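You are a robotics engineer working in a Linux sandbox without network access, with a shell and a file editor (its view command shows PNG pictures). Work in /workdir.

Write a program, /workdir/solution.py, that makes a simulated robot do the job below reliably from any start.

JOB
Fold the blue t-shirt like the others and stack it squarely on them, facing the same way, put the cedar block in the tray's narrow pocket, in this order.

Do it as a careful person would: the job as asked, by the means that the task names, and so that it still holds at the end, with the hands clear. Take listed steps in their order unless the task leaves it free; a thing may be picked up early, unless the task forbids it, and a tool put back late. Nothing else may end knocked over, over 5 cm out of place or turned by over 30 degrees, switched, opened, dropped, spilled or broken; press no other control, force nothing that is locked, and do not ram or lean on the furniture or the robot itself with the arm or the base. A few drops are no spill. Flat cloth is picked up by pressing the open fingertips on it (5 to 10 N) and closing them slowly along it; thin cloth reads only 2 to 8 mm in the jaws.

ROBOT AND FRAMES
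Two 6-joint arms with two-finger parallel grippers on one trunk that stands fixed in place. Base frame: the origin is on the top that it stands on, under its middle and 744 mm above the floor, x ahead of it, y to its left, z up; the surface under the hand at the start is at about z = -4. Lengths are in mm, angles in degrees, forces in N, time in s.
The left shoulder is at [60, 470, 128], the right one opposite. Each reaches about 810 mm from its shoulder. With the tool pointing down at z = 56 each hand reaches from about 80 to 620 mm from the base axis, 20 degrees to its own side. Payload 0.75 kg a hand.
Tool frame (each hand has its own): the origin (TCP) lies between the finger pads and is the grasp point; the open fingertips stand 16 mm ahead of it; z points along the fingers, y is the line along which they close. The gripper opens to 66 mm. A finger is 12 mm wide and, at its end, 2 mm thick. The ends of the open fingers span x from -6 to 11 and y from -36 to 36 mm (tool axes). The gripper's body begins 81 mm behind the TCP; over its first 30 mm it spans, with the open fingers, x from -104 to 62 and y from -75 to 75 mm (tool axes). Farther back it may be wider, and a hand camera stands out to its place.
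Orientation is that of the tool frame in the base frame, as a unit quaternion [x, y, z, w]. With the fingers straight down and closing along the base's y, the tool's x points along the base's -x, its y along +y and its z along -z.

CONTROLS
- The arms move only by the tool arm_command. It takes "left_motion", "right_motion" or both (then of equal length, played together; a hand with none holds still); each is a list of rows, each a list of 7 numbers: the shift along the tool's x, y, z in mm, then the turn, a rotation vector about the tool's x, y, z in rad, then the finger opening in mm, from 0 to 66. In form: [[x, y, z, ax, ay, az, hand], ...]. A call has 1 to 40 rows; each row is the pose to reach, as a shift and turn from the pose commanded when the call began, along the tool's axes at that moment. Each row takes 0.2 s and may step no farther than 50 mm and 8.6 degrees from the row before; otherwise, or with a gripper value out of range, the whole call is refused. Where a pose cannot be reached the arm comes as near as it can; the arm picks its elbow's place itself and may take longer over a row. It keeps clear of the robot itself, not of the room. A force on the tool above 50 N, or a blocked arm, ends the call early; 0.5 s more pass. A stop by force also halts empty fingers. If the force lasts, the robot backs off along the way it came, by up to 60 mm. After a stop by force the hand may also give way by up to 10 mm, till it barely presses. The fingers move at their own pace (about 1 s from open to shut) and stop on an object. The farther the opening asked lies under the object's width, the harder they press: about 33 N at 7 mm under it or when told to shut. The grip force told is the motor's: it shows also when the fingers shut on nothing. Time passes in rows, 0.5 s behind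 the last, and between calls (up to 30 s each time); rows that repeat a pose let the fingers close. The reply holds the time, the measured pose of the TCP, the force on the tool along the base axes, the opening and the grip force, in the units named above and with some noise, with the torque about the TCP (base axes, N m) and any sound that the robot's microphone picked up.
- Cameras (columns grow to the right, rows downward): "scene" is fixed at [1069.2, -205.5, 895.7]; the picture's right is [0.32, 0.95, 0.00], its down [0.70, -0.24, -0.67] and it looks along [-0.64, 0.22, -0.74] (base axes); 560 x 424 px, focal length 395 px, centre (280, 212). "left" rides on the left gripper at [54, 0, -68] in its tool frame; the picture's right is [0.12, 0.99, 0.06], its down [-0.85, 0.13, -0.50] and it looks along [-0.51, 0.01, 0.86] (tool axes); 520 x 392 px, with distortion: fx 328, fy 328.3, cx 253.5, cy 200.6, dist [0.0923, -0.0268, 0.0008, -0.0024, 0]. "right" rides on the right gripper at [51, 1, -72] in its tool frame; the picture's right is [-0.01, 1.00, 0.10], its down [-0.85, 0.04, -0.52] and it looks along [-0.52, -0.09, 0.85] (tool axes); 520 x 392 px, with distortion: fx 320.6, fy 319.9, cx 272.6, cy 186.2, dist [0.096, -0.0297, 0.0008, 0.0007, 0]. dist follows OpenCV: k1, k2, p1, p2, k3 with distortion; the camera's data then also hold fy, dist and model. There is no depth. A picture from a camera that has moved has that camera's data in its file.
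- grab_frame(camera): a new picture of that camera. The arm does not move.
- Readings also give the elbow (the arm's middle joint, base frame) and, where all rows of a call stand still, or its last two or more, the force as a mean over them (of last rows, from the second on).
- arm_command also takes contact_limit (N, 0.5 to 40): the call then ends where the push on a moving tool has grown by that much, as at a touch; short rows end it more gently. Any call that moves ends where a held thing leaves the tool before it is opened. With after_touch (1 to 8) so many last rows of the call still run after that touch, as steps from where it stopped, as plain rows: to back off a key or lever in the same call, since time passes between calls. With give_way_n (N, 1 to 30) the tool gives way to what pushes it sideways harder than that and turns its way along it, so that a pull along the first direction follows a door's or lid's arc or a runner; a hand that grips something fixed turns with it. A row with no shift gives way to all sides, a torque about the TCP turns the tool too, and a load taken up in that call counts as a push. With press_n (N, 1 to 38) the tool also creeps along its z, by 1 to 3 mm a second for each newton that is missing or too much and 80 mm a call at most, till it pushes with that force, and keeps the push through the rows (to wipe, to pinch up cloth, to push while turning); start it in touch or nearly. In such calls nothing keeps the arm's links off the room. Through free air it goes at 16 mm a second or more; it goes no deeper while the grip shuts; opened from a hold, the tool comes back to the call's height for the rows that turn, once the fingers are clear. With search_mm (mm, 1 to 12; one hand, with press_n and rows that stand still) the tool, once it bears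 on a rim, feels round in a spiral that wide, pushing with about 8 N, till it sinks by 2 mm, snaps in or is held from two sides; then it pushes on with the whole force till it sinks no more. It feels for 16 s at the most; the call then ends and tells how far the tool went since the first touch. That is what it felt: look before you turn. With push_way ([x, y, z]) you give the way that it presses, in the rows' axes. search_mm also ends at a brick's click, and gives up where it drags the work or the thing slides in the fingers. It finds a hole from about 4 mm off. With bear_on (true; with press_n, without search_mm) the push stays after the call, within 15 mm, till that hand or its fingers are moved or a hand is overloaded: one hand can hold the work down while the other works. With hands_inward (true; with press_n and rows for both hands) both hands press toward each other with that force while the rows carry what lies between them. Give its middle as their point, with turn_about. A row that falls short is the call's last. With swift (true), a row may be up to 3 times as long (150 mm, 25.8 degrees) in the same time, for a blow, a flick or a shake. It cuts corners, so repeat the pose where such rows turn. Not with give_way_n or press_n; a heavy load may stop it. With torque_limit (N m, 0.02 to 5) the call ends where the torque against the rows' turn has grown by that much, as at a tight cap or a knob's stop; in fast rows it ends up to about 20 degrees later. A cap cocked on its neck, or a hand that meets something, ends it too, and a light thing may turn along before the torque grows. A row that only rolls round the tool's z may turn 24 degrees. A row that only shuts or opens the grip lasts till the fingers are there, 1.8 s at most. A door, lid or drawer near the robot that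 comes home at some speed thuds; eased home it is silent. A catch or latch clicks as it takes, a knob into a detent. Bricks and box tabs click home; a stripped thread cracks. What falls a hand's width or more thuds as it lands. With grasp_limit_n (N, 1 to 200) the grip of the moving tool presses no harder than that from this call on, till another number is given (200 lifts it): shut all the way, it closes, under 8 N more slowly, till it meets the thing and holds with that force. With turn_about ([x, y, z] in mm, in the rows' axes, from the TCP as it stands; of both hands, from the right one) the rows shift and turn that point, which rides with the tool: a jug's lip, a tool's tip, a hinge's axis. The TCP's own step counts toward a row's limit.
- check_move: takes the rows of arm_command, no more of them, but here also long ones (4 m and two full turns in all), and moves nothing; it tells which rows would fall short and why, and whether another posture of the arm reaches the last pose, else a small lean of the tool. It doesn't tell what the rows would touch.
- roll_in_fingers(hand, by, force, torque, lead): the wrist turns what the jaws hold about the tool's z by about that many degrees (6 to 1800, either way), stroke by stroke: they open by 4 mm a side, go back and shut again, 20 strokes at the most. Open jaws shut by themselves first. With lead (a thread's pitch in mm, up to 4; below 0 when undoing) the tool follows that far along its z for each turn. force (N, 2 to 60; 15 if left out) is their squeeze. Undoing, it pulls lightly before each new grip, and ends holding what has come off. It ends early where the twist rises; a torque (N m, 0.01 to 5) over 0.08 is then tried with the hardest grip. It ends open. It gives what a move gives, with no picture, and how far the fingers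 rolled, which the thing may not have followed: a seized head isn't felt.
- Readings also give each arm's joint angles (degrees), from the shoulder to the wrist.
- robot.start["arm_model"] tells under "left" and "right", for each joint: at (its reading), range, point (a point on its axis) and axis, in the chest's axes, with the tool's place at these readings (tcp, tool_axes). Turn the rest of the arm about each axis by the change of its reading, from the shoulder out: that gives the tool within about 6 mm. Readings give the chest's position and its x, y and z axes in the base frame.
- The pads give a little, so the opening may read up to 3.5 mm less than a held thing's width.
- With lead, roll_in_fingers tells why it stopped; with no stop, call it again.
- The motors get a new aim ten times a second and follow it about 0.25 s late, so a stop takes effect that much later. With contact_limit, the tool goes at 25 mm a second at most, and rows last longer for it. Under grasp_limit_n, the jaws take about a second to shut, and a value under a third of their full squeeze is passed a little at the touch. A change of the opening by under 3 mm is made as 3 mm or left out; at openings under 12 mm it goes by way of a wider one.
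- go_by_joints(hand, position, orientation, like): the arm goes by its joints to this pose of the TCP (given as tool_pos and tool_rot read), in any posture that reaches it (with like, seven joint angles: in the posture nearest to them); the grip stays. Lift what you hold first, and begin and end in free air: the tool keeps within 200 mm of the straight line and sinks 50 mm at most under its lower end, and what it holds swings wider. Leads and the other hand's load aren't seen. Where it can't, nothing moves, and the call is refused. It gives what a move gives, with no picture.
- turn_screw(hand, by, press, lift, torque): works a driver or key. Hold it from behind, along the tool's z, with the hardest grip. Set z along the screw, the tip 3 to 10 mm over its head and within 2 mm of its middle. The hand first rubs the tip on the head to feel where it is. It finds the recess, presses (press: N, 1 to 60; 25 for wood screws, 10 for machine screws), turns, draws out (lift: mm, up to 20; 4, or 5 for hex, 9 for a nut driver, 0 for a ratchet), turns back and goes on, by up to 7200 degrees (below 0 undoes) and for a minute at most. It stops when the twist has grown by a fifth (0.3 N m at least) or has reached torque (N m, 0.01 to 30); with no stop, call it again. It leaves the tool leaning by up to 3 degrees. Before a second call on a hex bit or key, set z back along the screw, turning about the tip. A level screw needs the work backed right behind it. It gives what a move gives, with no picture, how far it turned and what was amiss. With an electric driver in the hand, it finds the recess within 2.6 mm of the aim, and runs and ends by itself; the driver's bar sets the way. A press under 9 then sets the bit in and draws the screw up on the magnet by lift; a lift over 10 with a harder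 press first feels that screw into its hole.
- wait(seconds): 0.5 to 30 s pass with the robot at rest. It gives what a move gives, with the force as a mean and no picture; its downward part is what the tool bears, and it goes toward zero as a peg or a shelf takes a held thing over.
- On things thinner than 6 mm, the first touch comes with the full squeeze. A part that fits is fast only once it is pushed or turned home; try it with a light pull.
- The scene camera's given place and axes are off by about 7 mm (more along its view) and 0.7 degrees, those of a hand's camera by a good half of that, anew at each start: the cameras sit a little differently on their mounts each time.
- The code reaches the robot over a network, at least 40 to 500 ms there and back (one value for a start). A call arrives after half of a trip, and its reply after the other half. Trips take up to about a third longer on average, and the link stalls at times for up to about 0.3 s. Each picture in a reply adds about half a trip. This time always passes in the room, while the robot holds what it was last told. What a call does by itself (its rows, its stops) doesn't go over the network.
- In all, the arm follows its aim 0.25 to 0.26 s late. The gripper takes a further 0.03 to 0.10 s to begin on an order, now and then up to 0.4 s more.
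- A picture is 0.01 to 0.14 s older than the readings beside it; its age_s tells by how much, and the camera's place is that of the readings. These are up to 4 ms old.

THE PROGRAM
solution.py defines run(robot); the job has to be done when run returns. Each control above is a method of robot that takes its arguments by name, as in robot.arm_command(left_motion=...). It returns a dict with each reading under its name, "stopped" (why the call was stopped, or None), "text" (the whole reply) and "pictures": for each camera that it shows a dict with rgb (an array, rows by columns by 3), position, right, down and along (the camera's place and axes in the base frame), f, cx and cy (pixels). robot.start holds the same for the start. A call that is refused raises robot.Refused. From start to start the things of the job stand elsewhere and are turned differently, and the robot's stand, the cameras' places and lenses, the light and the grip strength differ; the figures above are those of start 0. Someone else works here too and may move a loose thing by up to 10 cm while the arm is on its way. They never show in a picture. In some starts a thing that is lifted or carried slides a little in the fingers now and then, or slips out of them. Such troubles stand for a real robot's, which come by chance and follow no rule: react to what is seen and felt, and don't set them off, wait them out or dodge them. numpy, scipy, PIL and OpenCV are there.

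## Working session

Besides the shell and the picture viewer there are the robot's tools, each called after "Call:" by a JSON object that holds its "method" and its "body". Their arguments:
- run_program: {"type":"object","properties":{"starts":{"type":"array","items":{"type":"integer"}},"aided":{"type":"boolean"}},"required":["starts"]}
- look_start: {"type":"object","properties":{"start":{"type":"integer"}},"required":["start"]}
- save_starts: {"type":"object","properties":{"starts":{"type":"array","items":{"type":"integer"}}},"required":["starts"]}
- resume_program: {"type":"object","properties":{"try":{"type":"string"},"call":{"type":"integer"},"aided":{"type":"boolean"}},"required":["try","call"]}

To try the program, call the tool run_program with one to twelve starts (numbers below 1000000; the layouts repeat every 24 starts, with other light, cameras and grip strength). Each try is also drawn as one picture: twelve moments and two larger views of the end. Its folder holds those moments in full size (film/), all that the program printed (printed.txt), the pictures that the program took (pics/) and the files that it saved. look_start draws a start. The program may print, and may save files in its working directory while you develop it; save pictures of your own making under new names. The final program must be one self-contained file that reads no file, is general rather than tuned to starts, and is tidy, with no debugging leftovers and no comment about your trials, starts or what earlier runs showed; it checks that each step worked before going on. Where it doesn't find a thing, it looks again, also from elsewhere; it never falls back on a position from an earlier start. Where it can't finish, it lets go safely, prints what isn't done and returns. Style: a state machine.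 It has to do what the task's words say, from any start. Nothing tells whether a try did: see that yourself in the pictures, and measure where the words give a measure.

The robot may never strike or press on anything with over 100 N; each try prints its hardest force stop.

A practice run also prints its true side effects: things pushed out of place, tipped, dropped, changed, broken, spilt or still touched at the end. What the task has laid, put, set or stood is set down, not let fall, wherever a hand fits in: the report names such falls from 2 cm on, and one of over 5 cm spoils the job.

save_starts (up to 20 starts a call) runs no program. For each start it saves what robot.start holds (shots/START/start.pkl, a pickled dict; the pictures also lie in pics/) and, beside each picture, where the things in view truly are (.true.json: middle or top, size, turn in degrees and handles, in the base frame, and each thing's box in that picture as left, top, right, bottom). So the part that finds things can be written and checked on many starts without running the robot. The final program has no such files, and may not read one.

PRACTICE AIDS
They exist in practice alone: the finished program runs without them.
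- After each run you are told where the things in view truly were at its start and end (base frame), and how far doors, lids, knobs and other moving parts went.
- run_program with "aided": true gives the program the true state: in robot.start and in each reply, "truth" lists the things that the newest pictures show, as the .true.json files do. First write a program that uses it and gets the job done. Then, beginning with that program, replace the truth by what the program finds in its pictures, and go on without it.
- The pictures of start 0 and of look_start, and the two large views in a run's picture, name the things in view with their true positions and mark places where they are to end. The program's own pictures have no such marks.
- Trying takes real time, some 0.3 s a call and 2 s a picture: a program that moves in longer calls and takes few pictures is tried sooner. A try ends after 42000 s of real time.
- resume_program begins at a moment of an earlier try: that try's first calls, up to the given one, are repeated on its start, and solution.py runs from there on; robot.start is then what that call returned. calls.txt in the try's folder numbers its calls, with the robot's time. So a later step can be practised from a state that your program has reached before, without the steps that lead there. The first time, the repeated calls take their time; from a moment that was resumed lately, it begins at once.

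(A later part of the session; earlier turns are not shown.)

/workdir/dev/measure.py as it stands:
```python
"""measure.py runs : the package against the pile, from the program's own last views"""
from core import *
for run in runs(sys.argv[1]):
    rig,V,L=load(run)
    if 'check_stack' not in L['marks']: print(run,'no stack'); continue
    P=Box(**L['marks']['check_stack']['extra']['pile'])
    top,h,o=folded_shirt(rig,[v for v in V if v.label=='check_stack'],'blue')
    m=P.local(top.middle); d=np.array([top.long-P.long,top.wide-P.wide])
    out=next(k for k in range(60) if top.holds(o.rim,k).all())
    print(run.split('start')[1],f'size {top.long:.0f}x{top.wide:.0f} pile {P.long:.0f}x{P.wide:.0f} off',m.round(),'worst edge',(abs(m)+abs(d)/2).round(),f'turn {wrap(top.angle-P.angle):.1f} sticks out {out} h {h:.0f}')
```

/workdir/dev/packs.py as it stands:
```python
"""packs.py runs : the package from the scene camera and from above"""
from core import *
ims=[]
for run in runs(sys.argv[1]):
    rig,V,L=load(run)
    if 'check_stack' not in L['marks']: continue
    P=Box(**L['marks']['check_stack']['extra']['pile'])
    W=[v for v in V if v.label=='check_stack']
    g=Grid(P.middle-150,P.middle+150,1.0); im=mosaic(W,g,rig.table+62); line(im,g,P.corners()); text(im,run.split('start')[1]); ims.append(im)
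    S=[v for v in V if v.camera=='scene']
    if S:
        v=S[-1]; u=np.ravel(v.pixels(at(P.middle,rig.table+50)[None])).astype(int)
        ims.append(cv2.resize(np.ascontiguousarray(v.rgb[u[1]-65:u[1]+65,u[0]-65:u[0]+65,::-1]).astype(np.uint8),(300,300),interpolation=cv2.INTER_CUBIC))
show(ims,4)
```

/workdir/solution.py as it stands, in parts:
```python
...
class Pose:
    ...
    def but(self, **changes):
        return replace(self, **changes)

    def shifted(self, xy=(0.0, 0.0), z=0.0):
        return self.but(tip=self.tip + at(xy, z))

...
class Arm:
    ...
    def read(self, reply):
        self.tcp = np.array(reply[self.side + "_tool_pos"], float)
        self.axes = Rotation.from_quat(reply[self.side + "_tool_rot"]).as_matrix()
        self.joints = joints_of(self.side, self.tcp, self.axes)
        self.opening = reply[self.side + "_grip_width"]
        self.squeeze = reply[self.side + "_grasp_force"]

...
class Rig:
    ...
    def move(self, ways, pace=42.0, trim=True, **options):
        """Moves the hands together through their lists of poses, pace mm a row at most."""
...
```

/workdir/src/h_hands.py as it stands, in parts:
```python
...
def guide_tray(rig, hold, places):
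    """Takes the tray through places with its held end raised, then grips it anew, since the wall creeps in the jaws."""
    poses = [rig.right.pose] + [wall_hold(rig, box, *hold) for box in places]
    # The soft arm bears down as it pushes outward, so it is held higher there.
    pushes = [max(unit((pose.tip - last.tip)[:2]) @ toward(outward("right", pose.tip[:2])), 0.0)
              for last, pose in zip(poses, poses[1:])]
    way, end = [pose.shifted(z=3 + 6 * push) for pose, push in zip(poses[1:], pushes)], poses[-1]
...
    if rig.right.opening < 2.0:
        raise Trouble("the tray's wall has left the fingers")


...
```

```bash
cd /workdir && python3 - <<'E'
p='src/h_hands.py'
s=open(p).read()
old='''    rig.move({"right": way + [end, end.but(grip=22.0), end]}, pace=25, trim=False)
'''
assert old in s
s=s.replace(old,'''    rig.move({"right": way + [end.shifted(z=2)]}, pace=25, trim=False)
    rig.move({"right": [end.but(grip=22.0), end]}, trim=False)
''')
open(p,'w').write(s)
E
sed -n '/^def guide_tray/,/^def let_go/p' src/h_hands.py; grep -B4 -A4 "31.6\]" runs/053_start2003/dev.txt | cut -c1-170; cat src/[a-y]_*.py > solution.py; awk 'length>125{print FILENAME": "FNR": "length}' solution.py; python3 -c "import solution"; diff <(cat tmp/solution_050.py) solution.py | grep -c '^[<>]'
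```

```text
def guide_tray(rig, hold, places):
    """Takes the tray through places with its held end raised, then grips it anew, since the wall creeps in the jaws."""
    poses = [rig.right.pose] + [wall_hold(rig, box, *hold) for box in places]
    # The soft arm bears down as it pushes outward, so it is held higher there.
    pushes = [max(unit((pose.tip - last.tip)[:2]) @ toward(outward("right", pose.tip[:2])), 0.0)
              for last, pose in zip(poses, poses[1:])]
    way, end = [pose.shifted(z=3 + 6 * push) for pose, push in zip(poses[1:], pushes)], poses[-1]
    rig.move({"right": way + [end.shifted(z=2)]}, pace=25, trim=False)
    rig.move({"right": [end.but(grip=22.0), end]}, trim=False)
    if rig.right.opening < 2.0:
        raise Trouble("the tray's wall has left the fingers")


def line_up_tray(rig, hold, place, opening):
    """A tray that lags behind the turn pries the jaws past opening; strokes along its length bring it in line."""
    def beside(ahead):
        return replace(place, middle=place.point(ahead))

    reach = next((ahead for ahead in (-70, -55, -40, 60)
                  if beside(ahead).corners()[:, 0].min() > ARM_PLATE.corners()[:, 0].max() + 20
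                  and rig.is_clear("right", [wall_hold(rig, beside(ahead), *hold)])), 0)
    for _ in range(10):
        if reach and rig.right.opening > opening:
            guide_tray(rig, hold, [beside(part * reach) for part in (0.1, 0.4, 0.7, 1.0, 0.9, 0.6, 0.3, 0.0)])


def slide_tray(rig, tray, goal, hold):
    """Slides the held tray over the table to goal, leg by leg, and lets go."""
    wall, path = min(rig.right.opening, WALL_SHARE * tray.long), tray_path(tray, goal)
    for leg, play in (path[:5], 4.0), (path[5:10], 4.0), (path[10:15], 4.0), (path[15:], 0.7):
        guide_tray(rig, hold, leg)
        line_up_tray(rig, hold, leg[-1], wall + play)
    rig.move({"right": [wall_hold(rig, goal, *hold, height, 30.0) for height in (WALL_HOLD, 120)]})


def let_go(rig):
[78] fetch_tray rows=11 t=118.9 real=137   
    r [ 233.8 -416.9    1.4] d=[ 3.1 -0.2  0.8] yaw=-86 lean=[0. 0.] F=[3.8, -0.5, -0.3] w=9.0 g=33.4
    ## tip 8.8 w 9.0 pocket [267.0, -426.0, -3.0] tray [397.0, -458.0, 0.0] table -7.4 hold (-90, 0)
[80] fetch_tray rows=8 t=122.1 real=146   
    r [ 262.5 -459.4    2.3] d=[-8.2 -2.9  1.7] yaw=-51 lean=[0. 0.] F=[-19.6, -3.1, 31.6] w=18.2 g=32.7
    ## tip 9.7 w 18.2 pocket [296.0, -463.0, -3.0] tray [430.0, -471.0, 0.0] table -7.4 hold (-90, 0)
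[82] check_move None every row is in reach
[83] fetch_tray rows=11 t=126.3 real=160   
    r [ 273.8 -456.6    2.2] d=[ 3.1 -0.2  1.6] yaw=-51 lean=[0. 0.] F=[4.0, 0.2, -0.1] w=14.4 g=33.0
16
```

Call:
{"method": "run_program", "body": {"starts": [4008,4011,4012,4013,4015,4018,4019,4022,4026,4029,4030,4031]}}

```text
start 4008: the program ran to its end; ended at 545 s after 281 calls; force stops 0; side effects: none; picture: runs/054_start4008/film.png
truly, at the start (base frame, mm): blue whale t-shirt middle [613.0, 427.0, 26.0], its own corners (two of the hem, then the upper outer ends) [[581.0, 417.0, 4.0], [606.0, 409.0, -3.0], [667.0, 338.0, -3.0], [591.0, 528.0, -3.0]], the middle of its top edge [658.0, 442.0, -3.0], 21% lying open; cedar block middle [403.0, 456.0, 7.0], turned -170.0 degrees; tray's narrow pocket top [443.0, -392.0, 1.0], turned 113.0 degrees; bamboo wardrobe tray middle [557.0, -343.0, 4.0], turned 113.0 degrees; folded green t-shirt middle [608.0, -343.0, 30.0]; folded yellow t-shirt middle [590.0, -328.0, 10.0]
truly, at the end (base frame, mm): blue whale t-shirt middle [614.0, -328.0, 48.0], its own corners (two of the hem, then the upper outer ends) [[528.0, -390.0, 41.0], [497.0, -329.0, 41.0], [599.0, -389.0, 46.0], [576.0, -290.0, 39.0]], the middle of its top edge [514.0, -372.0, 49.0], 27% lying open; cedar block middle [441.0, -377.0, 12.0], turned 113.0 degrees; tray's narrow pocket top [437.0, -376.0, 1.0], turned 114.0 degrees; bamboo wardrobe tray middle [552.0, -326.0, 4.0], turned 114.0 degrees; folded green t-shirt middle [605.0, -328.0, 27.0]; folded yellow t-shirt middle [587.0, -312.0, 10.0]
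Done.

start 4011: the program ran to its end; ended at 516 s after 295 calls; force stops 0; side effects: none; picture: runs/054_start4011/film.png
truly, at the start (base frame, mm): blue whale t-shirt middle [405.0, 506.0, 22.0], its own corners (two of the hem, then the upper outer ends) [[376.0, 488.0, 0.0], [403.0, 487.0, -7.0], [480.0, 434.0, -7.0], [356.0, 597.0, -7.0]], the middle of its top edge [444.0, 532.0, -7.0], 22% lying open; cedar block middle [215.0, 395.0, 3.0], turned -7.0 degrees; tray's narrow pocket top [382.0, -286.0, -3.0], turned 67.0 degrees; folded green t-shirt middle [525.0, -346.0, 26.0]; bamboo wardrobe tray middle [495.0, -333.0, 0.0], turned 67.0 degrees; folded yellow t-shirt middle [528.0, -345.0, 6.0]
truly, at the end (base frame, mm): blue whale t-shirt middle [545.0, -347.0, 47.0], its own corners (two of the hem, then the upper outer ends) [[441.0, -336.0, 37.0], [474.0, -265.0, 37.0], [502.0, -353.0, 52.0], [549.0, -306.0, 34.0]], the middle of its top edge [442.0, -307.0, 44.0], 29% lying open; cedar block middle [397.0, -280.0, 7.0], turned -112.0 degrees; tray's narrow pocket top [392.0, -277.0, -3.0], turned 67.0 degrees; folded green t-shirt middle [535.0, -340.0, 25.0]; bamboo wardrobe tray middle [504.0, -325.0, 0.0], turned 67.0 degrees; folded yellow t-shirt middle [538.0, -339.0, 6.0]
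Done.

start 4012: the program ran to its end; ended at 439 s after 269 calls; force stops 0; side effects: none; picture: runs/054_start4012/film.png
truly, at the start (base frame, mm): blue whale t-shirt middle [507.0, 362.0, 27.0], its own corners (two of the hem, then the upper outer ends) [[475.0, 353.0, 5.0], [500.0, 344.0, -2.0], [559.0, 271.0, -2.0], [488.0, 464.0, -2.0]], the middle of its top edge [553.0, 375.0, -2.0], 21% lying open; cedar block middle [326.0, 426.0, 7.0], turned -29.0 degrees; tray's narrow pocket top [164.0, -270.0, 1.0], turned 86.0 degrees; folded green t-shirt middle [321.0, -283.0, 31.0]; folded yellow t-shirt middle [323.0, -280.0, 11.0]; bamboo wardrobe tray middle [288.0, -279.0, 4.0], turned 86.0 degrees
truly, at the end (base frame, mm): blue whale t-shirt middle [338.0, -284.0, 52.0], its own corners (two of the hem, then the upper outer ends) [[222.0, -308.0, 42.0], [245.0, -235.0, 42.0], [306.0, -315.0, 55.0], [322.0, -236.0, 38.0]], the middle of its top edge [230.0, -277.0, 49.0], 27% lying open; cedar block middle [174.0, -269.0, 12.0], turned 86.0 degrees; tray's narrow pocket top [173.0, -268.0, 1.0], turned 86.0 degrees; folded green t-shirt middle [330.0, -283.0, 30.0]; folded yellow t-shirt middle [332.0, -281.0, 11.0]; bamboo wardrobe tray middle [296.0, -276.0, 4.0], turned 86.0 degrees
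Done.

start 4013: the program ran to its end; ended at 520 s after 270 calls; force stops 0; side effects: none; picture: runs/054_start4013/film.png
truly, at the start (base frame, mm): blue whale t-shirt middle [446.0, 331.0, 29.0], its own corners (two of the hem, then the upper outer ends) [[418.0, 311.0, 7.0], [445.0, 312.0, 0.0], [525.0, 263.0, 0.0], [394.0, 420.0, 0.0]], the middle of its top edge [484.0, 359.0, 0.0], 21% lying open; cedar block middle [347.0, 244.0, 9.0], turned -105.0 degrees; tray's narrow pocket top [310.0, -286.0, 3.0], turned 52.0 degrees; bamboo wardrobe tray middle [401.0, -358.0, 6.0], turned 52.0 degrees; folded green t-shirt middle [423.0, -377.0, 33.0]; folded yellow t-shirt middle [426.0, -376.0, 13.0]
truly, at the end (base frame, mm): blue whale t-shirt middle [436.0, -397.0, 52.0], its own corners (two of the hem, then the upper outer ends) [[334.0, -357.0, 44.0], [391.0, -299.0, 43.0], [395.0, -398.0, 49.0], [445.0, -358.0, 42.0]], the middle of its top edge [345.0, -327.0, 49.0], 30% lying open; cedar block middle [311.0, -296.0, 13.0], turned 52.0 degrees; tray's narrow pocket top [314.0, -288.0, 3.0], turned 51.0 degrees; folded green t-shirt middle [423.0, -385.0, 31.0]; folded yellow t-shirt middle [426.0, -384.0, 12.0]; bamboo wardrobe tray middle [405.0, -361.0, 6.0], turned 51.0 degrees
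Done.

start 4015: the program ran to its end; ended at 437 s after 306 calls; force stops 0; side effects: none; picture: runs/054_start4015/film.png
truly, at the start (base frame, mm): blue whale t-shirt middle [611.0, 355.0, 28.0], its own corners (two of the hem, then the upper outer ends) [[582.0, 336.0, 6.0], [609.0, 335.0, -1.0], [688.0, 285.0, -2.0], [560.0, 445.0, -1.0]], the middle of its top edge [649.0, 382.0, -1.0], 21% lying open; cedar block middle [449.0, 430.0, 8.0], turned 146.0 degrees; tray's narrow pocket top [327.0, -396.0, 2.0], turned 88.0 degrees
truly, at the end (base frame, mm): blue whale t-shirt middle [496.0, -401.0, 51.0], its own corners (two of the hem, then the upper outer ends) [[398.0, -415.0, 43.0], [399.0, -368.0, 47.0], [451.0, -442.0, 50.0], [486.0, -357.0, 41.0]], the middle of its top edge [382.0, -394.0, 48.0], 27% lying open; cedar block middle [332.0, -391.0, 12.0], turned -92.0 degrees; tray's narrow pocket top [332.0, -389.0, 2.0], turned 88.0 degrees; folded green t-shirt middle [482.0, -398.0, 30.0]; bamboo wardrobe tray middle [451.0, -393.0, 5.0], turned 88.0 degrees; folded yellow t-shirt middle [485.0, -396.0, 12.0]
fetch_tray: a move ended early: stopped in row 6 (right hand): the held thing left the tool; the commanded pose is now the measured one
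Done.

start 4018: the program ran to its end; ended at 547 s after 365 calls; force stops 0; side effects: none; picture: runs/054_start4018/film.png
truly, at the start (base frame, mm): blue whale t-shirt middle [275.0, 383.0, 21.0], its own corners (two of the hem, then the upper outer ends) [[243.0, 374.0, -2.0], [268.0, 365.0, -9.0], [327.0, 292.0, -9.0], [256.0, 484.0, -8.0]], the middle of its top edge [320.0, 396.0, -8.0], 21% lying open; cedar block middle [118.0, 346.0, 1.0], turned 148.0 degrees; tray's narrow pocket top [310.0, -428.0, -5.0], turned 113.0 degrees; folded green t-shirt middle [453.0, -367.0, 25.0]; bamboo wardrobe tray middle [422.0, -379.0, -2.0], turned 113.0 degrees; folded yellow t-shirt middle [454.0, -364.0, 5.0]
truly, at the end (base frame, mm): blue whale t-shirt middle [463.0, -347.0, 45.0], its own corners (two of the hem, then the upper outer ends) [[382.0, -404.0, 36.0], [364.0, -342.0, 35.0], [436.0, -380.0, 51.0], [427.0, -317.0, 33.0]], the middle of its top edge [359.0, -401.0, 44.0], 29% lying open; cedar block middle [314.0, -420.0, 6.0], turned -155.0 degrees; tray's narrow pocket top [313.0, -418.0, -5.0], turned 115.0 degrees; folded green t-shirt middle [455.0, -352.0, 23.0]; bamboo wardrobe tray middle [424.0, -366.0, -2.0], turned 115.0 degrees; folded yellow t-shirt middle [456.0, -349.0, 4.0]
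fetch_tray: a move ended early: stopped in row 6 (right hand): the held thing left the tool; the commanded pose is now the measured one
place_block: the cedar block is not in sight
Done.

start 4019: the program ran to its end; ended at 455 s after 316 calls; force stops 0; side effects: none; picture: runs/054_start4019/film.png
truly, at the start (base frame, mm): blue whale t-shirt middle [621.0, 252.0, 22.0], its own corners (two of the hem, then the upper outer ends) [[588.0, 245.0, 0.0], [613.0, 235.0, -7.0], [668.0, 159.0, -7.0], [607.0, 355.0, -6.0]], the middle of its top edge [667.0, 264.0, -6.0], 21% lying open; cedar block middle [421.0, 310.0, 4.0], turned 159.0 degrees; tray's narrow pocket top [263.0, -390.0, -3.0], turned 59.0 degrees
truly, at the end (base frame, mm): blue whale t-shirt middle [428.0, -485.0, 48.0], its own corners (two of the hem, then the upper outer ends) [[337.0, -447.0, 38.0], [380.0, -404.0, 38.0], [393.0, -491.0, 48.0], [437.0, -451.0, 34.0]], the middle of its top edge [329.0, -425.0, 40.0], 28% lying open; cedar block middle [267.0, -387.0, 9.0], turned 61.0 degrees; tray's narrow pocket top [269.0, -386.0, -3.0], turned 62.0 degrees; folded green t-shirt middle [415.0, -476.0, 25.0]; bamboo wardrobe tray middle [386.0, -449.0, 0.0], turned 62.0 degrees; folded yellow t-shirt middle [418.0, -475.0, 6.0]
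Done.

start 4022: the program ran to its end; ended at 442 s after 298 calls; force stops 0; side effects: none; picture: runs/054_start4022/film.png
truly, at the start (base frame, mm): blue whale t-shirt middle [610.0, 398.0, 22.0], its own corners (two of the hem, then the upper outer ends) [[577.0, 389.0, 0.0], [602.0, 380.0, -7.0], [660.0, 307.0, -7.0], [592.0, 500.0, -7.0]], the middle of its top edge [655.0, 411.0, -7.0], 21% lying open; cedar block middle [409.0, 402.0, 3.0], turned -41.0 degrees; tray's narrow pocket top [292.0, -483.0, -3.0], turned 117.0 degrees; folded green t-shirt middle [436.0, -410.0, 26.0]; folded yellow t-shirt middle [436.0, -406.0, 6.0]; bamboo wardrobe tray middle [405.0, -425.0, 0.0], turned 117.0 degrees
truly, at the end (base frame, mm): blue whale t-shirt middle [443.0, -391.0, 46.0], its own corners (two of the hem, then the upper outer ends) [[366.0, -465.0, 37.0], [337.0, -404.0, 37.0], [429.0, -429.0, 46.0], [404.0, -352.0, 33.0]], the middle of its top edge [351.0, -450.0, 43.0], 27% lying open; cedar block middle [296.0, -478.0, 8.0], turned 122.0 degrees; folded green t-shirt middle [435.0, -394.0, 25.0]; bamboo wardrobe tray middle [405.0, -411.0, 0.0], turned 122.0 degrees; folded yellow t-shirt middle [436.0, -391.0, 6.0]
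Done.

start 4026: the program ran to its end; ended at 436 s after 268 calls; force stops 0; side effects: none; picture: runs/054_start4026/film.png
truly, at the start (base frame, mm): blue whale t-shirt middle [504.0, 247.0, 21.0], its own corners (two of the hem, then the upper outer ends) [[471.0, 252.0, -1.0], [490.0, 234.0, -8.0], [513.0, 143.0, -8.0], [529.0, 347.0, -8.0]], the middle of its top edge [551.0, 241.0, -8.0], 22% lying open; cedar block middle [290.0, 323.0, 1.0], turned -166.0 degrees; tray's narrow pocket top [230.0, -559.0, -5.0], turned 107.0 degrees
truly, at the end (base frame, mm): blue whale t-shirt middle [380.0, -503.0, 45.0], its own corners (two of the hem, then the upper outer ends) [[282.0, -576.0, 36.0], [277.0, -503.0, 36.0], [367.0, -538.0, 46.0], [343.0, -465.0, 34.0]], the middle of its top edge [281.0, -541.0, 42.0], 27% lying open; cedar block middle [237.0, -553.0, 6.0], turned 110.0 degrees; tray's narrow pocket top [237.0, -552.0, -5.0], turned 109.0 degrees; folded green t-shirt middle [375.0, -507.0, 24.0]; folded yellow t-shirt middle [376.0, -504.0, 5.0]; bamboo wardrobe tray middle [347.0, -514.0, -2.0], turned 109.0 degrees
Done.

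start 4029: the program ran to its end; ended at 439 s after 279 calls; force stops 0; side effects: none; picture: runs/054_start4029/film.png
truly, at the start (base frame, mm): blue whale t-shirt middle [593.0, 334.0, 26.0], its own corners (two of the hem, then the upper outer ends) [[562.0, 321.0, 4.0], [588.0, 315.0, -3.0], [655.0, 250.0, -3.0], [561.0, 432.0, -3.0]], the middle of its top edge [636.0, 353.0, -3.0], 21% lying open; cedar block middle [419.0, 431.0, 7.0], turned -179.0 degrees; tray's narrow pocket top [323.0, -448.0, 1.0], turned 90.0 degrees
truly, at the end (base frame, mm): blue whale t-shirt middle [504.0, -434.0, 51.0], its own corners (two of the hem, then the upper outer ends) [[392.0, -466.0, 42.0], [414.0, -381.0, 45.0], [474.0, -463.0, 50.0], [490.0, -398.0, 40.0]], the middle of its top edge [397.0, -423.0, 48.0], 28% lying open; cedar block middle [328.0, -433.0, 13.0], turned 92.0 degrees; tray's narrow pocket top [329.0, -431.0, 1.0], turned 92.0 degrees; folded green t-shirt middle [487.0, -432.0, 29.0]; bamboo wardrobe tray middle [463.0, -427.0, 4.0], turned 92.0 degrees; folded yellow t-shirt middle [490.0, -430.0, 11.0]
Done.

start 4030: the program ran to its end; ended at 495 s after 316 calls; force stops 0; side effects: none; picture: runs/054_start4030/film.png
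truly, at the start (base frame, mm): blue whale t-shirt middle [452.0, 491.0, 25.0], its own corners (two of the hem, then the upper outer ends) [[422.0, 475.0, 3.0], [449.0, 472.0, -4.0], [522.0, 414.0, -4.0], [411.0, 586.0, -3.0]], the middle of its top edge [493.0, 514.0, -3.0], 22% lying open; cedar block middle [248.0, 483.0, 6.0], turned 149.0 degrees; tray's narrow pocket top [405.0, -231.0, 0.0], turned 84.0 degrees; folded green t-shirt middle [554.0, -247.0, 29.0]; bamboo wardrobe tray middle [523.0, -243.0, 2.0], turned 84.0 degrees; folded yellow t-shirt middle [557.0, -245.0, 9.0]
truly, at the end (base frame, mm): blue whale t-shirt middle [571.0, -236.0, 49.0], its own corners (two of the hem, then the upper outer ends) [[461.0, -249.0, 40.0], [480.0, -185.0, 40.0], [547.0, -261.0, 53.0], [572.0, -186.0, 36.0]], the middle of its top edge [462.0, -226.0, 48.0], 27% lying open; cedar block middle [416.0, -218.0, 11.0], turned 85.0 degrees; tray's narrow pocket top [411.0, -215.0, 0.0], turned 85.0 degrees; folded green t-shirt middle [558.0, -237.0, 28.0]; bamboo wardrobe tray middle [528.0, -225.0, 2.0], turned 85.0 degrees; folded yellow t-shirt middle [560.0, -235.0, 9.0]
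Done.

start 4031: the program ran to its end; ended at 429 s after 284 calls; force stops 0; side effects: none; picture: runs/054_start4031/film.png
truly, at the start (base frame, mm): blue whale t-shirt middle [274.0, 418.0, 22.0], its own corners (two of the hem, then the upper outer ends) [[241.0, 410.0, 0.0], [266.0, 401.0, -7.0], [323.0, 327.0, -7.0], [258.0, 521.0, -6.0]], the middle of its top edge [320.0, 431.0, -6.0], 21% lying open; cedar block middle [162.0, 358.0, 3.0], turned 141.0 degrees; tray's narrow pocket top [286.0, -444.0, -3.0], turned 122.0 degrees; folded green t-shirt middle [426.0, -358.0, 27.0]; bamboo wardrobe tray middle [396.0, -376.0, 0.0], turned 122.0 degrees; folded yellow t-shirt middle [427.0, -355.0, 7.0]
truly, at the end (base frame, mm): blue whale t-shirt middle [436.0, -342.0, 47.0], its own corners (two of the hem, then the upper outer ends) [[358.0, -430.0, 38.0], [335.0, -368.0, 38.0], [429.0, -389.0, 51.0], [402.0, -301.0, 35.0]], the middle of its top edge [346.0, -404.0, 44.0], 28% lying open; cedar block middle [285.0, -432.0, 8.0], turned 121.0 degrees; folded green t-shirt middle [425.0, -346.0, 25.0]; bamboo wardrobe tray middle [394.0, -364.0, 0.0], turned 122.0 degrees; folded yellow t-shirt middle [426.0, -343.0, 6.0]
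Done.
```

Call:
{"method": "save_starts", "body": {"starts": [4008,4011,4012,4013,4015,4018,4019,4022,4026,4029,4030,4031]}}

```text
shots/4008: start.pkl, pics/000_scene.true.json, pics/000_right.true.json, pics/000_left.true.json
shots/4011: start.pkl, pics/000_scene.true.json, pics/000_right.true.json, pics/000_left.true.json
shots/4012: start.pkl, pics/000_scene.true.json, pics/000_right.true.json, pics/000_left.true.json
shots/4013: start.pkl, pics/000_scene.true.json, pics/000_right.true.json, pics/000_left.true.json
shots/4015: start.pkl, pics/000_scene.true.json, pics/000_right.true.json, pics/000_left.true.json
shots/4018: start.pkl, pics/000_scene.true.json, pics/000_right.true.json, pics/000_left.true.json
shots/4019: start.pkl, pics/000_scene.true.json, pics/000_right.true.json, pics/000_left.true.json
shots/4022: start.pkl, pics/000_scene.true.json, pics/000_right.true.json, pics/000_left.true.json
shots/4026: start.pkl, pics/000_scene.true.json, pics/000_right.true.json, pics/000_left.true.json
shots/4029: start.pkl, pics/000_scene.true.json, pics/000_right.true.json, pics/000_left.true.json
shots/4030: start.pkl, pics/000_scene.true.json, pics/000_right.true.json, pics/000_left.true.json
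shots/4031: start.pkl, pics/000_scene.true.json, pics/000_right.true.json, pics/000_left.true.json
```

```bash
cd /workdir && cp solution.py tmp/solution_054.py; ls runs | grep ^054 | timeout 570 xargs -P2 -n1 python3 dev/replay.py 2>&1 | tr '\n' ' '; ls runs/054_*/log.pkl | wc -l
```

```text
/workdir/runs/054_start4008 Done. /workdir/runs/054_start4011 Done. /workdir/runs/054_start4012 Done. /workdir/runs/054_start4013 Done. /workdir/runs/054_start4015 Done. /workdir/runs/054_start4018 place_block: the block does not lie where it was seen Done. /workdir/runs/054_start4019 Done. /workdir/runs/054_start4022 Done. /workdir/runs/054_start4026 Done. /workdir/runs/054_start4029 Done. /workdir/runs/054_start4030 Done. /workdir/runs/054_start4031 Done. 12
```

```bash
cd /workdir && cmp solution.py runs/054_start4008/solution.py && echo "solution.py is the tested file"; cd dev && python3 packs.py '054_*'; python3 measure.py '054_*'; grep "~ block\|~ find_block\|!!\|== place" ../runs/054_start4018/dev.txt | tail -13; cat > ends.py <<'E'
import cv2,glob,sys,numpy as np
ims=[]
for r in sorted(glob.glob('/workdir/runs/'+sys.argv[1])):
    im=cv2.resize(cv2.imread(sorted(glob.glob(r+'/pics/*.png'))[-1]),(200,151)); cv2.putText(im,r[-4:],(4,14),0,.45,(0,255,255),1); ims.append(im)
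cv2.imwrite('/workdir/tmp/v2.png',np.vstack([cv2.imread('/workdir/tmp/v.png')]+[np.hstack(ims[i:i+6]) for i in range(0,12,6)]))
E
python3 ends.py '054_*'
```

```text
solution.py is the tested file
4008 size 216x178 pile 213x182 off [-1. -2.] worst edge [3. 4.] turn -2.3 sticks out 5 h 68
4011 size 214x186 pile 215x178 off [-6. -3.] worst edge [7. 6.] turn -1.9 sticks out 6 h 74
4012 size 211x179 pile 214x177 off [-2. -2.] worst edge [4. 3.] turn 0.5 sticks out 5 h 74
4013 size 220x192 pile 214x181 off [-9. -1.] worst edge [12.  6.] turn 0.4 sticks out 4 h 68
4015 size 216x188 pile 214x180 off [-4.  1.] worst edge [5. 5.] turn -2.6 sticks out 4 h 68
4018 size 221x193 pile 217x181 off [-2. -5.] worst edge [ 4. 11.] turn -2.6 sticks out 4 h 68
4019 size 209x180 pile 217x179 off [-5.  1.] worst edge [9. 2.] turn -1.1 sticks out 5 h 76
4022 size 207x172 pile 213x177 off [-0. -0.] worst edge [3. 3.] turn -2.6 sticks out 5 h 72
4026 size 207x175 pile 214x179 off [ 0. -1.] worst edge [4. 3.] turn -2.6 sticks out 4 h 72
4029 size 212x190 pile 215x179 off [-10.   1.] worst edge [11.  7.] turn -2.8 sticks out 5 h 70
4030 size 206x172 pile 213x180 off [-4. -4.] worst edge [8. 7.] turn 0.4 sticks out 7 h 72
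4031 size 210x172 pile 215x180 off [-5. -0.] worst edge [7. 4.] turn -1.6 sticks out 7 h 72
    ~ block_near Box([133.4 -97.6] 5.2° 42x32)
    ~ block_near Box([133.3 -97.7] 5.2° 42x32)
    ~ block_near Box([106.5 -48.2] 9.5° 38x31)
!! TROUBLE place_block the block does not lie where it was seen
== place_block+ 329
    ~ find_block TROUBLE the cedar block is not in sight
    ~ find_block TROUBLE the cedar block is not in sight
    ~ find_block TROUBLE the cedar block is not in sight
    ~ find_block Box([ 91.1 -23.4] 8.1° 37x26)
    ~ block_near Box([ 90.8 -22. ] 8.7° 42x31)
    ~ block_near Box([ 90.5 -21.8] 9.0° 42x32)
    ~ block_near Box([ 91. -22.] 9.0° 41x31)
    ~ block_in Box([ 311.5 -420.7] 26.6° 42x32)
```

View /workdir/tmp/v2.png

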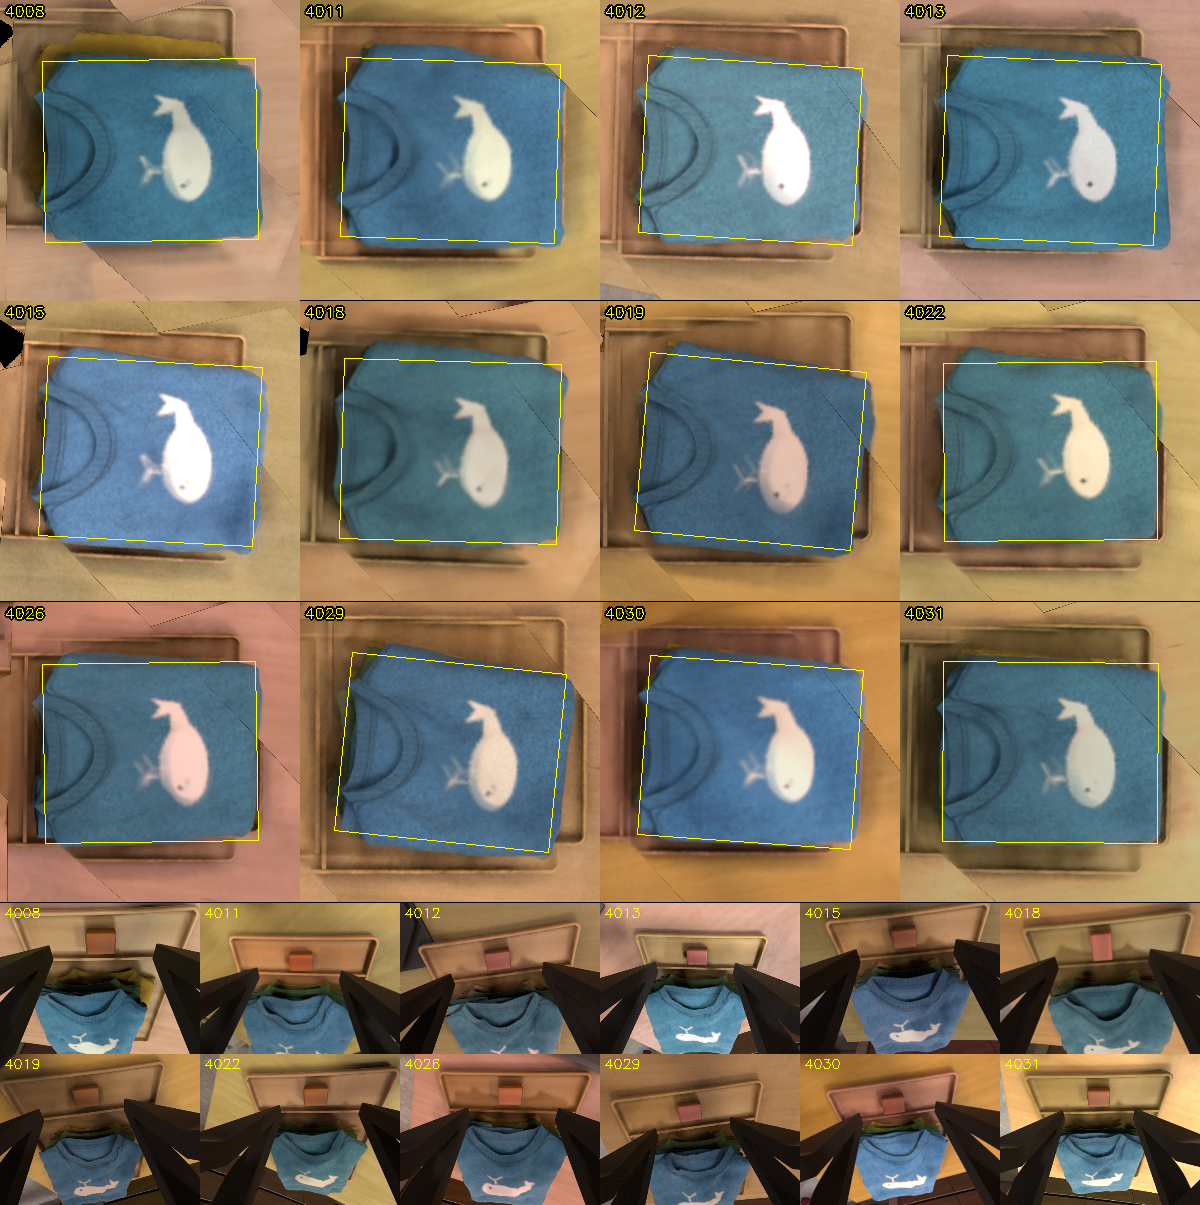

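```bash
cd /workdir && cmp solution.py runs/054_start4008/solution.py && echo "solution.py is the tested file"; ls runs | tail -1; grep -n "#" solution.py | cut -c1-140; grep -nE "print\(|open\(|pickle|truth|imwrite|sleep" solution.py; python3 - <<'E'
import ast,re
s=open('solution.py').read(); t=ast.parse(s); names=set()
for n in ast.walk(t):
    if isinstance(n,(ast.FunctionDef,ast.ClassDef)): names.add(n.name)
    if isinstance(n,ast.alias): names.add(n.asname or n.name)
for n in t.body:
    if isinstance(n,ast.Assign): names|={x.id for tg in n.targets for x in ast.walk(tg) if isinstance(x,ast.Name)}
print('unused:',[k for k in names if len(re.findall(r'\b'+k+r'\b',s))<2])
E
```

```text
solution.py is the tested file
054_start4031
34:# ---------------------------------------------------------------- geometry
111:# ---------------------------------------------------------------- the arms
114:LOW_CAMERA = 34.0  # the lean from which a hand's camera comes down on the cloth
311:# ---------------------------------------------------------------- the cameras
403:# ---------------------------------------------------------------- calibration
511:# ---------------------------------------------------------------- outlines on the table
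636:# ---------------------------------------------------------------- the block, the pile and the tray
825:# ---------------------------------------------------------------- looking
897:# ---------------------------------------------------------------- handling
1046:    # The soft arm bears down as it pushes outward, so it is held higher there.
1095:# ---------------------------------------------------------------- the job
1286:        # The right hand's outer finger starts on the bare table, so that it gathers the hem as well as the shoulder.
1133:                print(f"{state}: {trouble}")
1136:        print("Not done: " + "; ".join(sorted(self.undone)) if self.undone else "Done.")
unused: ['left_of', 'on_plane']
```

Call:
{"method": "run_program", "body": {"starts": [4009,4010,4014,4016,4017,4020,4021,4023,4024,4025,4027,4028]}}

```text
start 4009: the program ran to its end; ended at 383 s after 275 calls; force stops 0; side effects: none; picture: runs/056_start4009/film.png
truly, at the start (base frame, mm): blue whale t-shirt middle [586.0, 343.0, 25.0], its own corners (two of the hem, then the upper outer ends) [[553.0, 335.0, 3.0], [578.0, 326.0, -4.0], [637.0, 253.0, -5.0], [567.0, 445.0, -4.0]], the middle of its top edge [631.0, 357.0, -4.0], 21% lying open; cedar block middle [399.0, 393.0, 6.0], turned -162.0 degrees; tray's narrow pocket top [235.0, -319.0, -1.0], turned 88.0 degrees; folded green t-shirt middle [395.0, -324.0, 29.0]; folded yellow t-shirt middle [397.0, -322.0, 9.0]; bamboo wardrobe tray middle [361.0, -322.0, 2.0], turned 88.0 degrees
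truly, at the end (base frame, mm): blue whale t-shirt middle [426.0, -331.0, 49.0], its own corners (two of the hem, then the upper outer ends) [[335.0, -335.0, 40.0], [339.0, -273.0, 44.0], [386.0, -341.0, 54.0], [421.0, -284.0, 35.0]], the middle of its top edge [315.0, -330.0, 47.0], 27% lying open; cedar block middle [250.0, -321.0, 11.0], turned 90.0 degrees; tray's narrow pocket top [244.0, -318.0, -1.0], turned 90.0 degrees; folded green t-shirt middle [406.0, -328.0, 27.0]; folded yellow t-shirt middle [408.0, -326.0, 9.0]; bamboo wardrobe tray middle [370.0, -319.0, 2.0], turned 90.0 degrees
Done.

start 4010: the program ran to its end; ended at 420 s after 269 calls; force stops 0; side effects: none; picture: runs/056_start4010/film.png
truly, at the start (base frame, mm): blue whale t-shirt middle [549.0, 512.0, 26.0], its own corners (two of the hem, then the upper outer ends) [[520.0, 495.0, 4.0], [546.0, 493.0, -3.0], [621.0, 436.0, -4.0], [507.0, 606.0, -3.0]], the middle of its top edge [590.0, 536.0, -3.0], 21% lying open; cedar block middle [386.0, 394.0, 5.0], turned 167.0 degrees; tray's narrow pocket top [393.0, -342.0, 0.0], turned 98.0 degrees; folded green t-shirt middle [551.0, -321.0, 30.0]; bamboo wardrobe tray middle [517.0, -325.0, 3.0], turned 98.0 degrees; folded yellow t-shirt middle [553.0, -318.0, 10.0]
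truly, at the end (base frame, mm): blue whale t-shirt middle [571.0, -307.0, 50.0], its own corners (two of the hem, then the upper outer ends) [[479.0, -346.0, 41.0], [473.0, -283.0, 45.0], [548.0, -345.0, 51.0], [547.0, -271.0, 38.0]], the middle of its top edge [462.0, -323.0, 45.0], 28% lying open; cedar block middle [402.0, -330.0, 10.0], turned 104.0 degrees; tray's narrow pocket top [398.0, -333.0, 0.0], turned 100.0 degrees; bamboo wardrobe tray middle [521.0, -310.0, 3.0], turned 100.0 degrees; folded green t-shirt middle [557.0, -307.0, 28.0]; folded yellow t-shirt middle [559.0, -304.0, 9.0]
Done.

start 4014: the program ran to its end; ended at 440 s after 283 calls; force stops 0; side effects: none; picture: runs/056_start4014/film.png
truly, at the start (base frame, mm): blue whale t-shirt middle [384.0, 557.0, 27.0], its own corners (two of the hem, then the upper outer ends) [[360.0, 533.0, 5.0], [386.0, 538.0, -2.0], [474.0, 505.0, -2.0], [316.0, 635.0, -2.0]], the middle of its top edge [416.0, 591.0, -1.0], 21% lying open; cedar block middle [208.0, 496.0, 7.0], turned -57.0 degrees; tray's narrow pocket top [372.0, -263.0, 2.0], turned 106.0 degrees; bamboo wardrobe tray middle [499.0, -227.0, 5.0], turned 106.0 degrees; folded green t-shirt middle [533.0, -218.0, 32.0]; folded yellow t-shirt middle [534.0, -215.0, 12.0]
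truly, at the end (base frame, mm): blue whale t-shirt middle [542.0, -211.0, 52.0], its own corners (two of the hem, then the upper outer ends) [[442.0, -253.0, 43.0], [450.0, -205.0, 50.0], [520.0, -248.0, 47.0], [488.0, -171.0, 37.0]], the middle of its top edge [434.0, -239.0, 57.0], 26% lying open; cedar block middle [375.0, -250.0, 13.0], turned 107.0 degrees; tray's narrow pocket top [373.0, -249.0, 2.0], turned 107.0 degrees; bamboo wardrobe tray middle [499.0, -210.0, 5.0], turned 107.0 degrees; folded green t-shirt middle [536.0, -202.0, 30.0]; folded yellow t-shirt middle [537.0, -199.0, 11.0]
Done.

start 4016: the program ran to its end; ended at 454 s after 281 calls; force stops 0; side effects: none; picture: runs/056_start4016/film.png
truly, at the start (base frame, mm): blue whale t-shirt middle [427.0, 371.0, 25.0], its own corners (two of the hem, then the upper outer ends) [[393.0, 370.0, 3.0], [416.0, 356.0, -4.0], [457.0, 272.0, -4.0], [430.0, 475.0, -4.0]], the middle of its top edge [474.0, 375.0, -4.0], 21% lying open; cedar block middle [335.0, 411.0, 5.0], turned -22.0 degrees; tray's narrow pocket top [336.0, -322.0, 0.0], turned 80.0 degrees; folded green t-shirt middle [495.0, -352.0, 29.0]; bamboo wardrobe tray middle [462.0, -345.0, 3.0], turned 80.0 degrees; folded yellow t-shirt middle [498.0, -350.0, 9.0]
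truly, at the end (base frame, mm): blue whale t-shirt middle [530.0, -362.0, 51.0], its own corners (two of the hem, then the upper outer ends) [[459.0, -334.0, 46.0], [463.0, -331.0, 55.0], [470.0, -386.0, 48.0], [508.0, -307.0, 39.0]], the middle of its top edge [415.0, -337.0, 41.0], 27% lying open; cedar block middle [346.0, -317.0, 10.0], turned -100.0 degrees; tray's narrow pocket top [345.0, -315.0, 0.0], turned 81.0 degrees; folded green t-shirt middle [507.0, -347.0, 27.0]; bamboo wardrobe tray middle [471.0, -334.0, 3.0], turned 81.0 degrees; folded yellow t-shirt middle [509.0, -345.0, 9.0]
Done.

start 4017: the program ran to its end; ended at 391 s after 273 calls; force stops 0; side effects: none; picture: runs/056_start4017/film.png
truly, at the start (base frame, mm): blue whale t-shirt middle [418.0, 425.0, 23.0], its own corners (two of the hem, then the upper outer ends) [[387.0, 411.0, 1.0], [413.0, 406.0, -6.0], [482.0, 343.0, -6.0], [384.0, 522.0, -6.0]], the middle of its top edge [460.0, 445.0, -6.0], 22% lying open; cedar block middle [249.0, 303.0, 5.0], turned 10.0 degrees; tray's narrow pocket top [234.0, -342.0, -2.0], turned 92.0 degrees; folded green t-shirt middle [399.0, -339.0, 27.0]; folded yellow t-shirt middle [401.0, -336.0, 8.0]; bamboo wardrobe tray middle [364.0, -339.0, 1.0], turned 92.0 degrees
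truly, at the end (base frame, mm): blue whale t-shirt middle [409.0, -341.0, 48.0], its own corners (two of the hem, then the upper outer ends) [[290.0, -374.0, 36.0], [313.0, -304.0, 39.0], [368.0, -378.0, 48.0], [400.0, -304.0, 36.0]], the middle of its top edge [300.0, -327.0, 44.0], 28% lying open; cedar block middle [240.0, -340.0, 10.0], turned -87.0 degrees; tray's narrow pocket top [242.0, -335.0, -2.0], turned 92.0 degrees; folded green t-shirt middle [408.0, -336.0, 26.0]; folded yellow t-shirt middle [410.0, -334.0, 7.0]; bamboo wardrobe tray middle [371.0, -330.0, 1.0], turned 92.0 degrees
Done.

start 4020: the program ran to its end; ended at 499 s after 267 calls; force stops 0; side effects: none; picture: runs/056_start4020/film.png
truly, at the start (base frame, mm): blue whale t-shirt middle [566.0, 341.0, 21.0], its own corners (two of the hem, then the upper outer ends) [[533.0, 333.0, -1.0], [558.0, 324.0, -8.0], [616.0, 250.0, -8.0], [548.0, 443.0, -8.0]], the middle of its top edge [611.0, 354.0, -7.0], 21% lying open; cedar block middle [349.0, 348.0, 2.0], turned 131.0 degrees; tray's narrow pocket top [457.0, -386.0, -4.0], turned 89.0 degrees
truly, at the end (base frame, mm): blue whale t-shirt middle [625.0, -384.0, 46.0], its own corners (two of the hem, then the upper outer ends) [[541.0, -388.0, 37.0], [545.0, -355.0, 38.0], [573.0, -425.0, 46.0], [608.0, -333.0, 35.0]], the middle of its top edge [508.0, -385.0, 37.0], 26% lying open; cedar block middle [470.0, -381.0, 7.0], turned -95.0 degrees; tray's narrow pocket top [466.0, -379.0, -4.0], turned 91.0 degrees; bamboo wardrobe tray middle [585.0, -377.0, -2.0], turned 91.0 degrees; folded green t-shirt middle [616.0, -380.0, 24.0]; folded yellow t-shirt middle [618.0, -378.0, 5.0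]
Done.

start 4021: the program ran to its end; ended at 479 s after 277 calls; force stops 0; side effects: none; picture: runs/056_start4021/film.png
truly, at the start (base frame, mm): blue whale t-shirt middle [484.0, 461.0, 24.0], its own corners (two of the hem, then the upper outer ends) [[453.0, 447.0, 2.0], [479.0, 443.0, -5.0], [549.0, 380.0, -5.0], [449.0, 559.0, -5.0]], the middle of its top edge [526.0, 482.0, -5.0], 21% lying open; cedar block middle [335.0, 424.0, 5.0], turned 54.0 degrees; tray's narrow pocket top [468.0, -338.0, -2.0], turned 71.0 degrees; folded green t-shirt middle [610.0, -388.0, 28.0]; bamboo wardrobe tray middle [580.0, -376.0, 1.0], turned 71.0 degrees; folded yellow t-shirt middle [613.0, -386.0, 8.0]
truly, at the end (base frame, mm): blue whale t-shirt middle [632.0, -386.0, 47.0], its own corners (two of the hem, then the upper outer ends) [[517.0, -369.0, 39.0], [546.0, -292.0, 39.0], [586.0, -417.0, 46.0], [648.0, -341.0, 34.0]], the middle of its top edge [536.0, -354.0, 45.0], 28% lying open; cedar block middle [480.0, -332.0, 9.0], turned -109.0 degrees; tray's narrow pocket top [479.0, -333.0, -2.0], turned 72.0 degrees; folded green t-shirt middle [620.0, -382.0, 26.0]; bamboo wardrobe tray middle [591.0, -370.0, 1.0], turned 72.0 degrees; folded yellow t-shirt middle [622.0, -382.0, 7.0]
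Done.

start 4023: the program ran to its end; ended at 531 s after 332 calls; force stops 0; side effects: none; picture: runs/056_start4023/film.png
truly, at the start (base frame, mm): blue whale t-shirt middle [495.0, 347.0, 29.0], its own corners (two of the hem, then the upper outer ends) [[470.0, 326.0, 7.0], [496.0, 328.0, 0.0], [580.0, 287.0, -1.0], [435.0, 431.0, 0.0]], the middle of its top edge [531.0, 379.0, 0.0], 21% lying open; cedar block middle [354.0, 332.0, 9.0], turned -40.0 degrees; tray's narrow pocket top [338.0, -435.0, 3.0], turned 87.0 degrees
truly, at the end (base frame, mm): blue whale t-shirt middle [510.0, -440.0, 53.0], its own corners (two of the hem, then the upper outer ends) [[403.0, -451.0, 44.0], [413.0, -409.0, 44.0], [485.0, -468.0, 57.0], [491.0, -387.0, 41.0]], the middle of its top edge [398.0, -434.0, 54.0], 27% lying open; cedar block middle [340.0, -429.0, 14.0], turned 87.0 degrees; tray's narrow pocket top [340.0, -429.0, 3.0], turned 88.0 degrees; folded green t-shirt middle [500.0, -436.0, 32.0]; bamboo wardrobe tray middle [466.0, -434.0, 6.0], turned 88.0 degrees; folded yellow t-shirt middle [502.0, -434.0, 13.0]
place_block: the cedar block is not in sight
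Done.

start 4024: the program ran to its end; ended at 420 s after 273 calls; force stops 0; side effects: none; picture: runs/056_start4024/film.png
truly, at the start (base frame, mm): blue whale t-shirt middle [300.0, 407.0, 28.0], its own corners (two of the hem, then the upper outer ends) [[268.0, 399.0, 6.0], [292.0, 390.0, -1.0], [349.0, 315.0, -1.0], [285.0, 509.0, 0.0]], the middle of its top edge [346.0, 419.0, 0.0], 21% lying open; cedar block middle [257.0, 307.0, 8.0], turned 170.0 degrees; tray's narrow pocket top [273.0, -365.0, 3.0], turned 94.0 degrees; folded green t-shirt middle [437.0, -355.0, 33.0]; folded yellow t-shirt middle [439.0, -353.0, 13.0]; bamboo wardrobe tray middle [402.0, -356.0, 6.0], turned 94.0 degrees
truly, at the end (base frame, mm): blue whale t-shirt middle [452.0, -347.0, 52.0], its own corners (two of the hem, then the upper outer ends) [[346.0, -390.0, 44.0], [377.0, -302.0, 45.0], [417.0, -364.0, 47.0], [427.0, -306.0, 39.0]], the middle of its top edge [343.0, -350.0, 51.0], 28% lying open; cedar block middle [281.0, -362.0, 13.0], turned 95.0 degrees; tray's narrow pocket top [280.0, -359.0, 3.0], turned 95.0 degrees; folded green t-shirt middle [445.0, -353.0, 31.0]; bamboo wardrobe tray middle [409.0, -348.0, 6.0], turned 95.0 degrees; folded yellow t-shirt middle [447.0, -350.0, 12.0]
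Done.

start 4025: the program ran to its end; ended at 448 s after 297 calls; force stops 0; side effects: none; picture: runs/056_start4025/film.png
truly, at the start (base frame, mm): blue whale t-shirt middle [581.0, 341.0, 30.0], its own corners (two of the hem, then the upper outer ends) [[549.0, 332.0, 8.0], [574.0, 323.0, 1.0], [635.0, 252.0, 1.0], [560.0, 443.0, 1.0]], the middle of its top edge [626.0, 356.0, 1.0], 21% lying open; cedar block middle [416.0, 396.0, 10.0], turned -104.0 degrees; tray's narrow pocket top [287.0, -400.0, 5.0], turned 78.0 degrees; bamboo wardrobe tray middle [416.0, -427.0, 8.0], turned 78.0 degrees; folded green t-shirt middle [437.0, -453.0, 35.0]
truly, at the end (base frame, mm): blue whale t-shirt middle [465.0, -435.0, 54.0], its own corners (two of the hem, then the upper outer ends) [[362.0, -433.0, 46.0], [384.0, -381.0, 45.0], [432.0, -443.0, 59.0], [461.0, -388.0, 40.0]], the middle of its top edge [351.0, -418.0, 49.0], 28% lying open; cedar block middle [300.0, -385.0, 16.0], turned 81.0 degrees; tray's narrow pocket top [299.0, -384.0, 5.0], turned 81.0 degrees; folded green t-shirt middle [451.0, -432.0, 32.0]; folded yellow t-shirt middle [453.0, -431.0, 14.0]; bamboo wardrobe tray middle [428.0, -405.0, 8.0], turned 81.0 degrees
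Done.

start 4027: the program ran to its end; ended at 582 s after 352 calls; force stops 0; side effects: none; picture: runs/056_start4027/film.png
truly, at the start (base frame, mm): blue whale t-shirt middle [333.0, 363.0, 29.0], its own corners (two of the hem, then the upper outer ends) [[300.0, 357.0, 6.0], [324.0, 346.0, -1.0], [377.0, 269.0, -1.0], [322.0, 466.0, 0.0]], the middle of its top edge [379.0, 373.0, 0.0], 21% lying open; cedar block middle [205.0, 291.0, 8.0], turned -67.0 degrees; tray's narrow pocket top [286.0, -477.0, 3.0], turned 113.0 degrees; folded green t-shirt middle [436.0, -415.0, 33.0]; folded yellow t-shirt middle [437.0, -411.0, 13.0]; bamboo wardrobe tray middle [404.0, -427.0, 6.0], turned 113.0 degrees
truly, at the end (base frame, mm): blue whale t-shirt middle [458.0, -405.0, 52.0], its own corners (two of the hem, then the upper outer ends) [[374.0, -471.0, 44.0], [360.0, -412.0, 43.0], [439.0, -444.0, 57.0], [433.0, -362.0, 39.0]], the middle of its top edge [358.0, -454.0, 47.0], 27% lying open; cedar block middle [294.0, -475.0, 13.0], turned -155.0 degrees; tray's narrow pocket top [292.0, -476.0, 3.0], turned 114.0 degrees; folded green t-shirt middle [442.0, -411.0, 31.0]; bamboo wardrobe tray middle [409.0, -423.0, 6.0], turned 114.0 degrees; folded yellow t-shirt middle [442.0, -408.0, 12.0]
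place_block: the cedar block is not in sight
Done.

start 4028: the program ran to its end; ended at 565 s after 329 calls; force stops 0; side effects: none; picture: runs/056_start4028/film.png
truly, at the start (base frame, mm): blue whale t-shirt middle [381.0, 499.0, 28.0], its own corners (two of the hem, then the upper outer ends) [[355.0, 477.0, 6.0], [381.0, 480.0, -1.0], [466.0, 439.0, -1.0], [320.0, 583.0, 0.0]], the middle of its top edge [416.0, 530.0, 0.0], 21% lying open; cedar block middle [171.0, 365.0, 9.0], turned -90.0 degrees; tray's narrow pocket top [309.0, -424.0, 3.0], turned 102.0 degrees; folded green t-shirt middle [466.0, -400.0, 32.0]; folded yellow t-shirt middle [468.0, -397.0, 13.0]; bamboo wardrobe tray middle [430.0, -399.0, 6.0], turned 102.0 degrees
truly, at the end (base frame, mm): blue whale t-shirt middle [479.0, -378.0, 51.0], its own corners (two of the hem, then the upper outer ends) [[374.0, -452.0, 42.0], [386.0, -365.0, 49.0], [451.0, -427.0, 51.0], [449.0, -335.0, 40.0]], the middle of its top edge [379.0, -407.0, 50.0], 27% lying open; cedar block middle [313.0, -416.0, 14.0], turned 106.0 degrees; tray's narrow pocket top [312.0, -416.0, 3.0], turned 106.0 degrees; folded green t-shirt middle [470.0, -385.0, 31.0]; bamboo wardrobe tray middle [430.0, -383.0, 6.0], turned 106.0 degrees; folded yellow t-shirt middle [471.0, -382.0, 12.0]
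Done.
```

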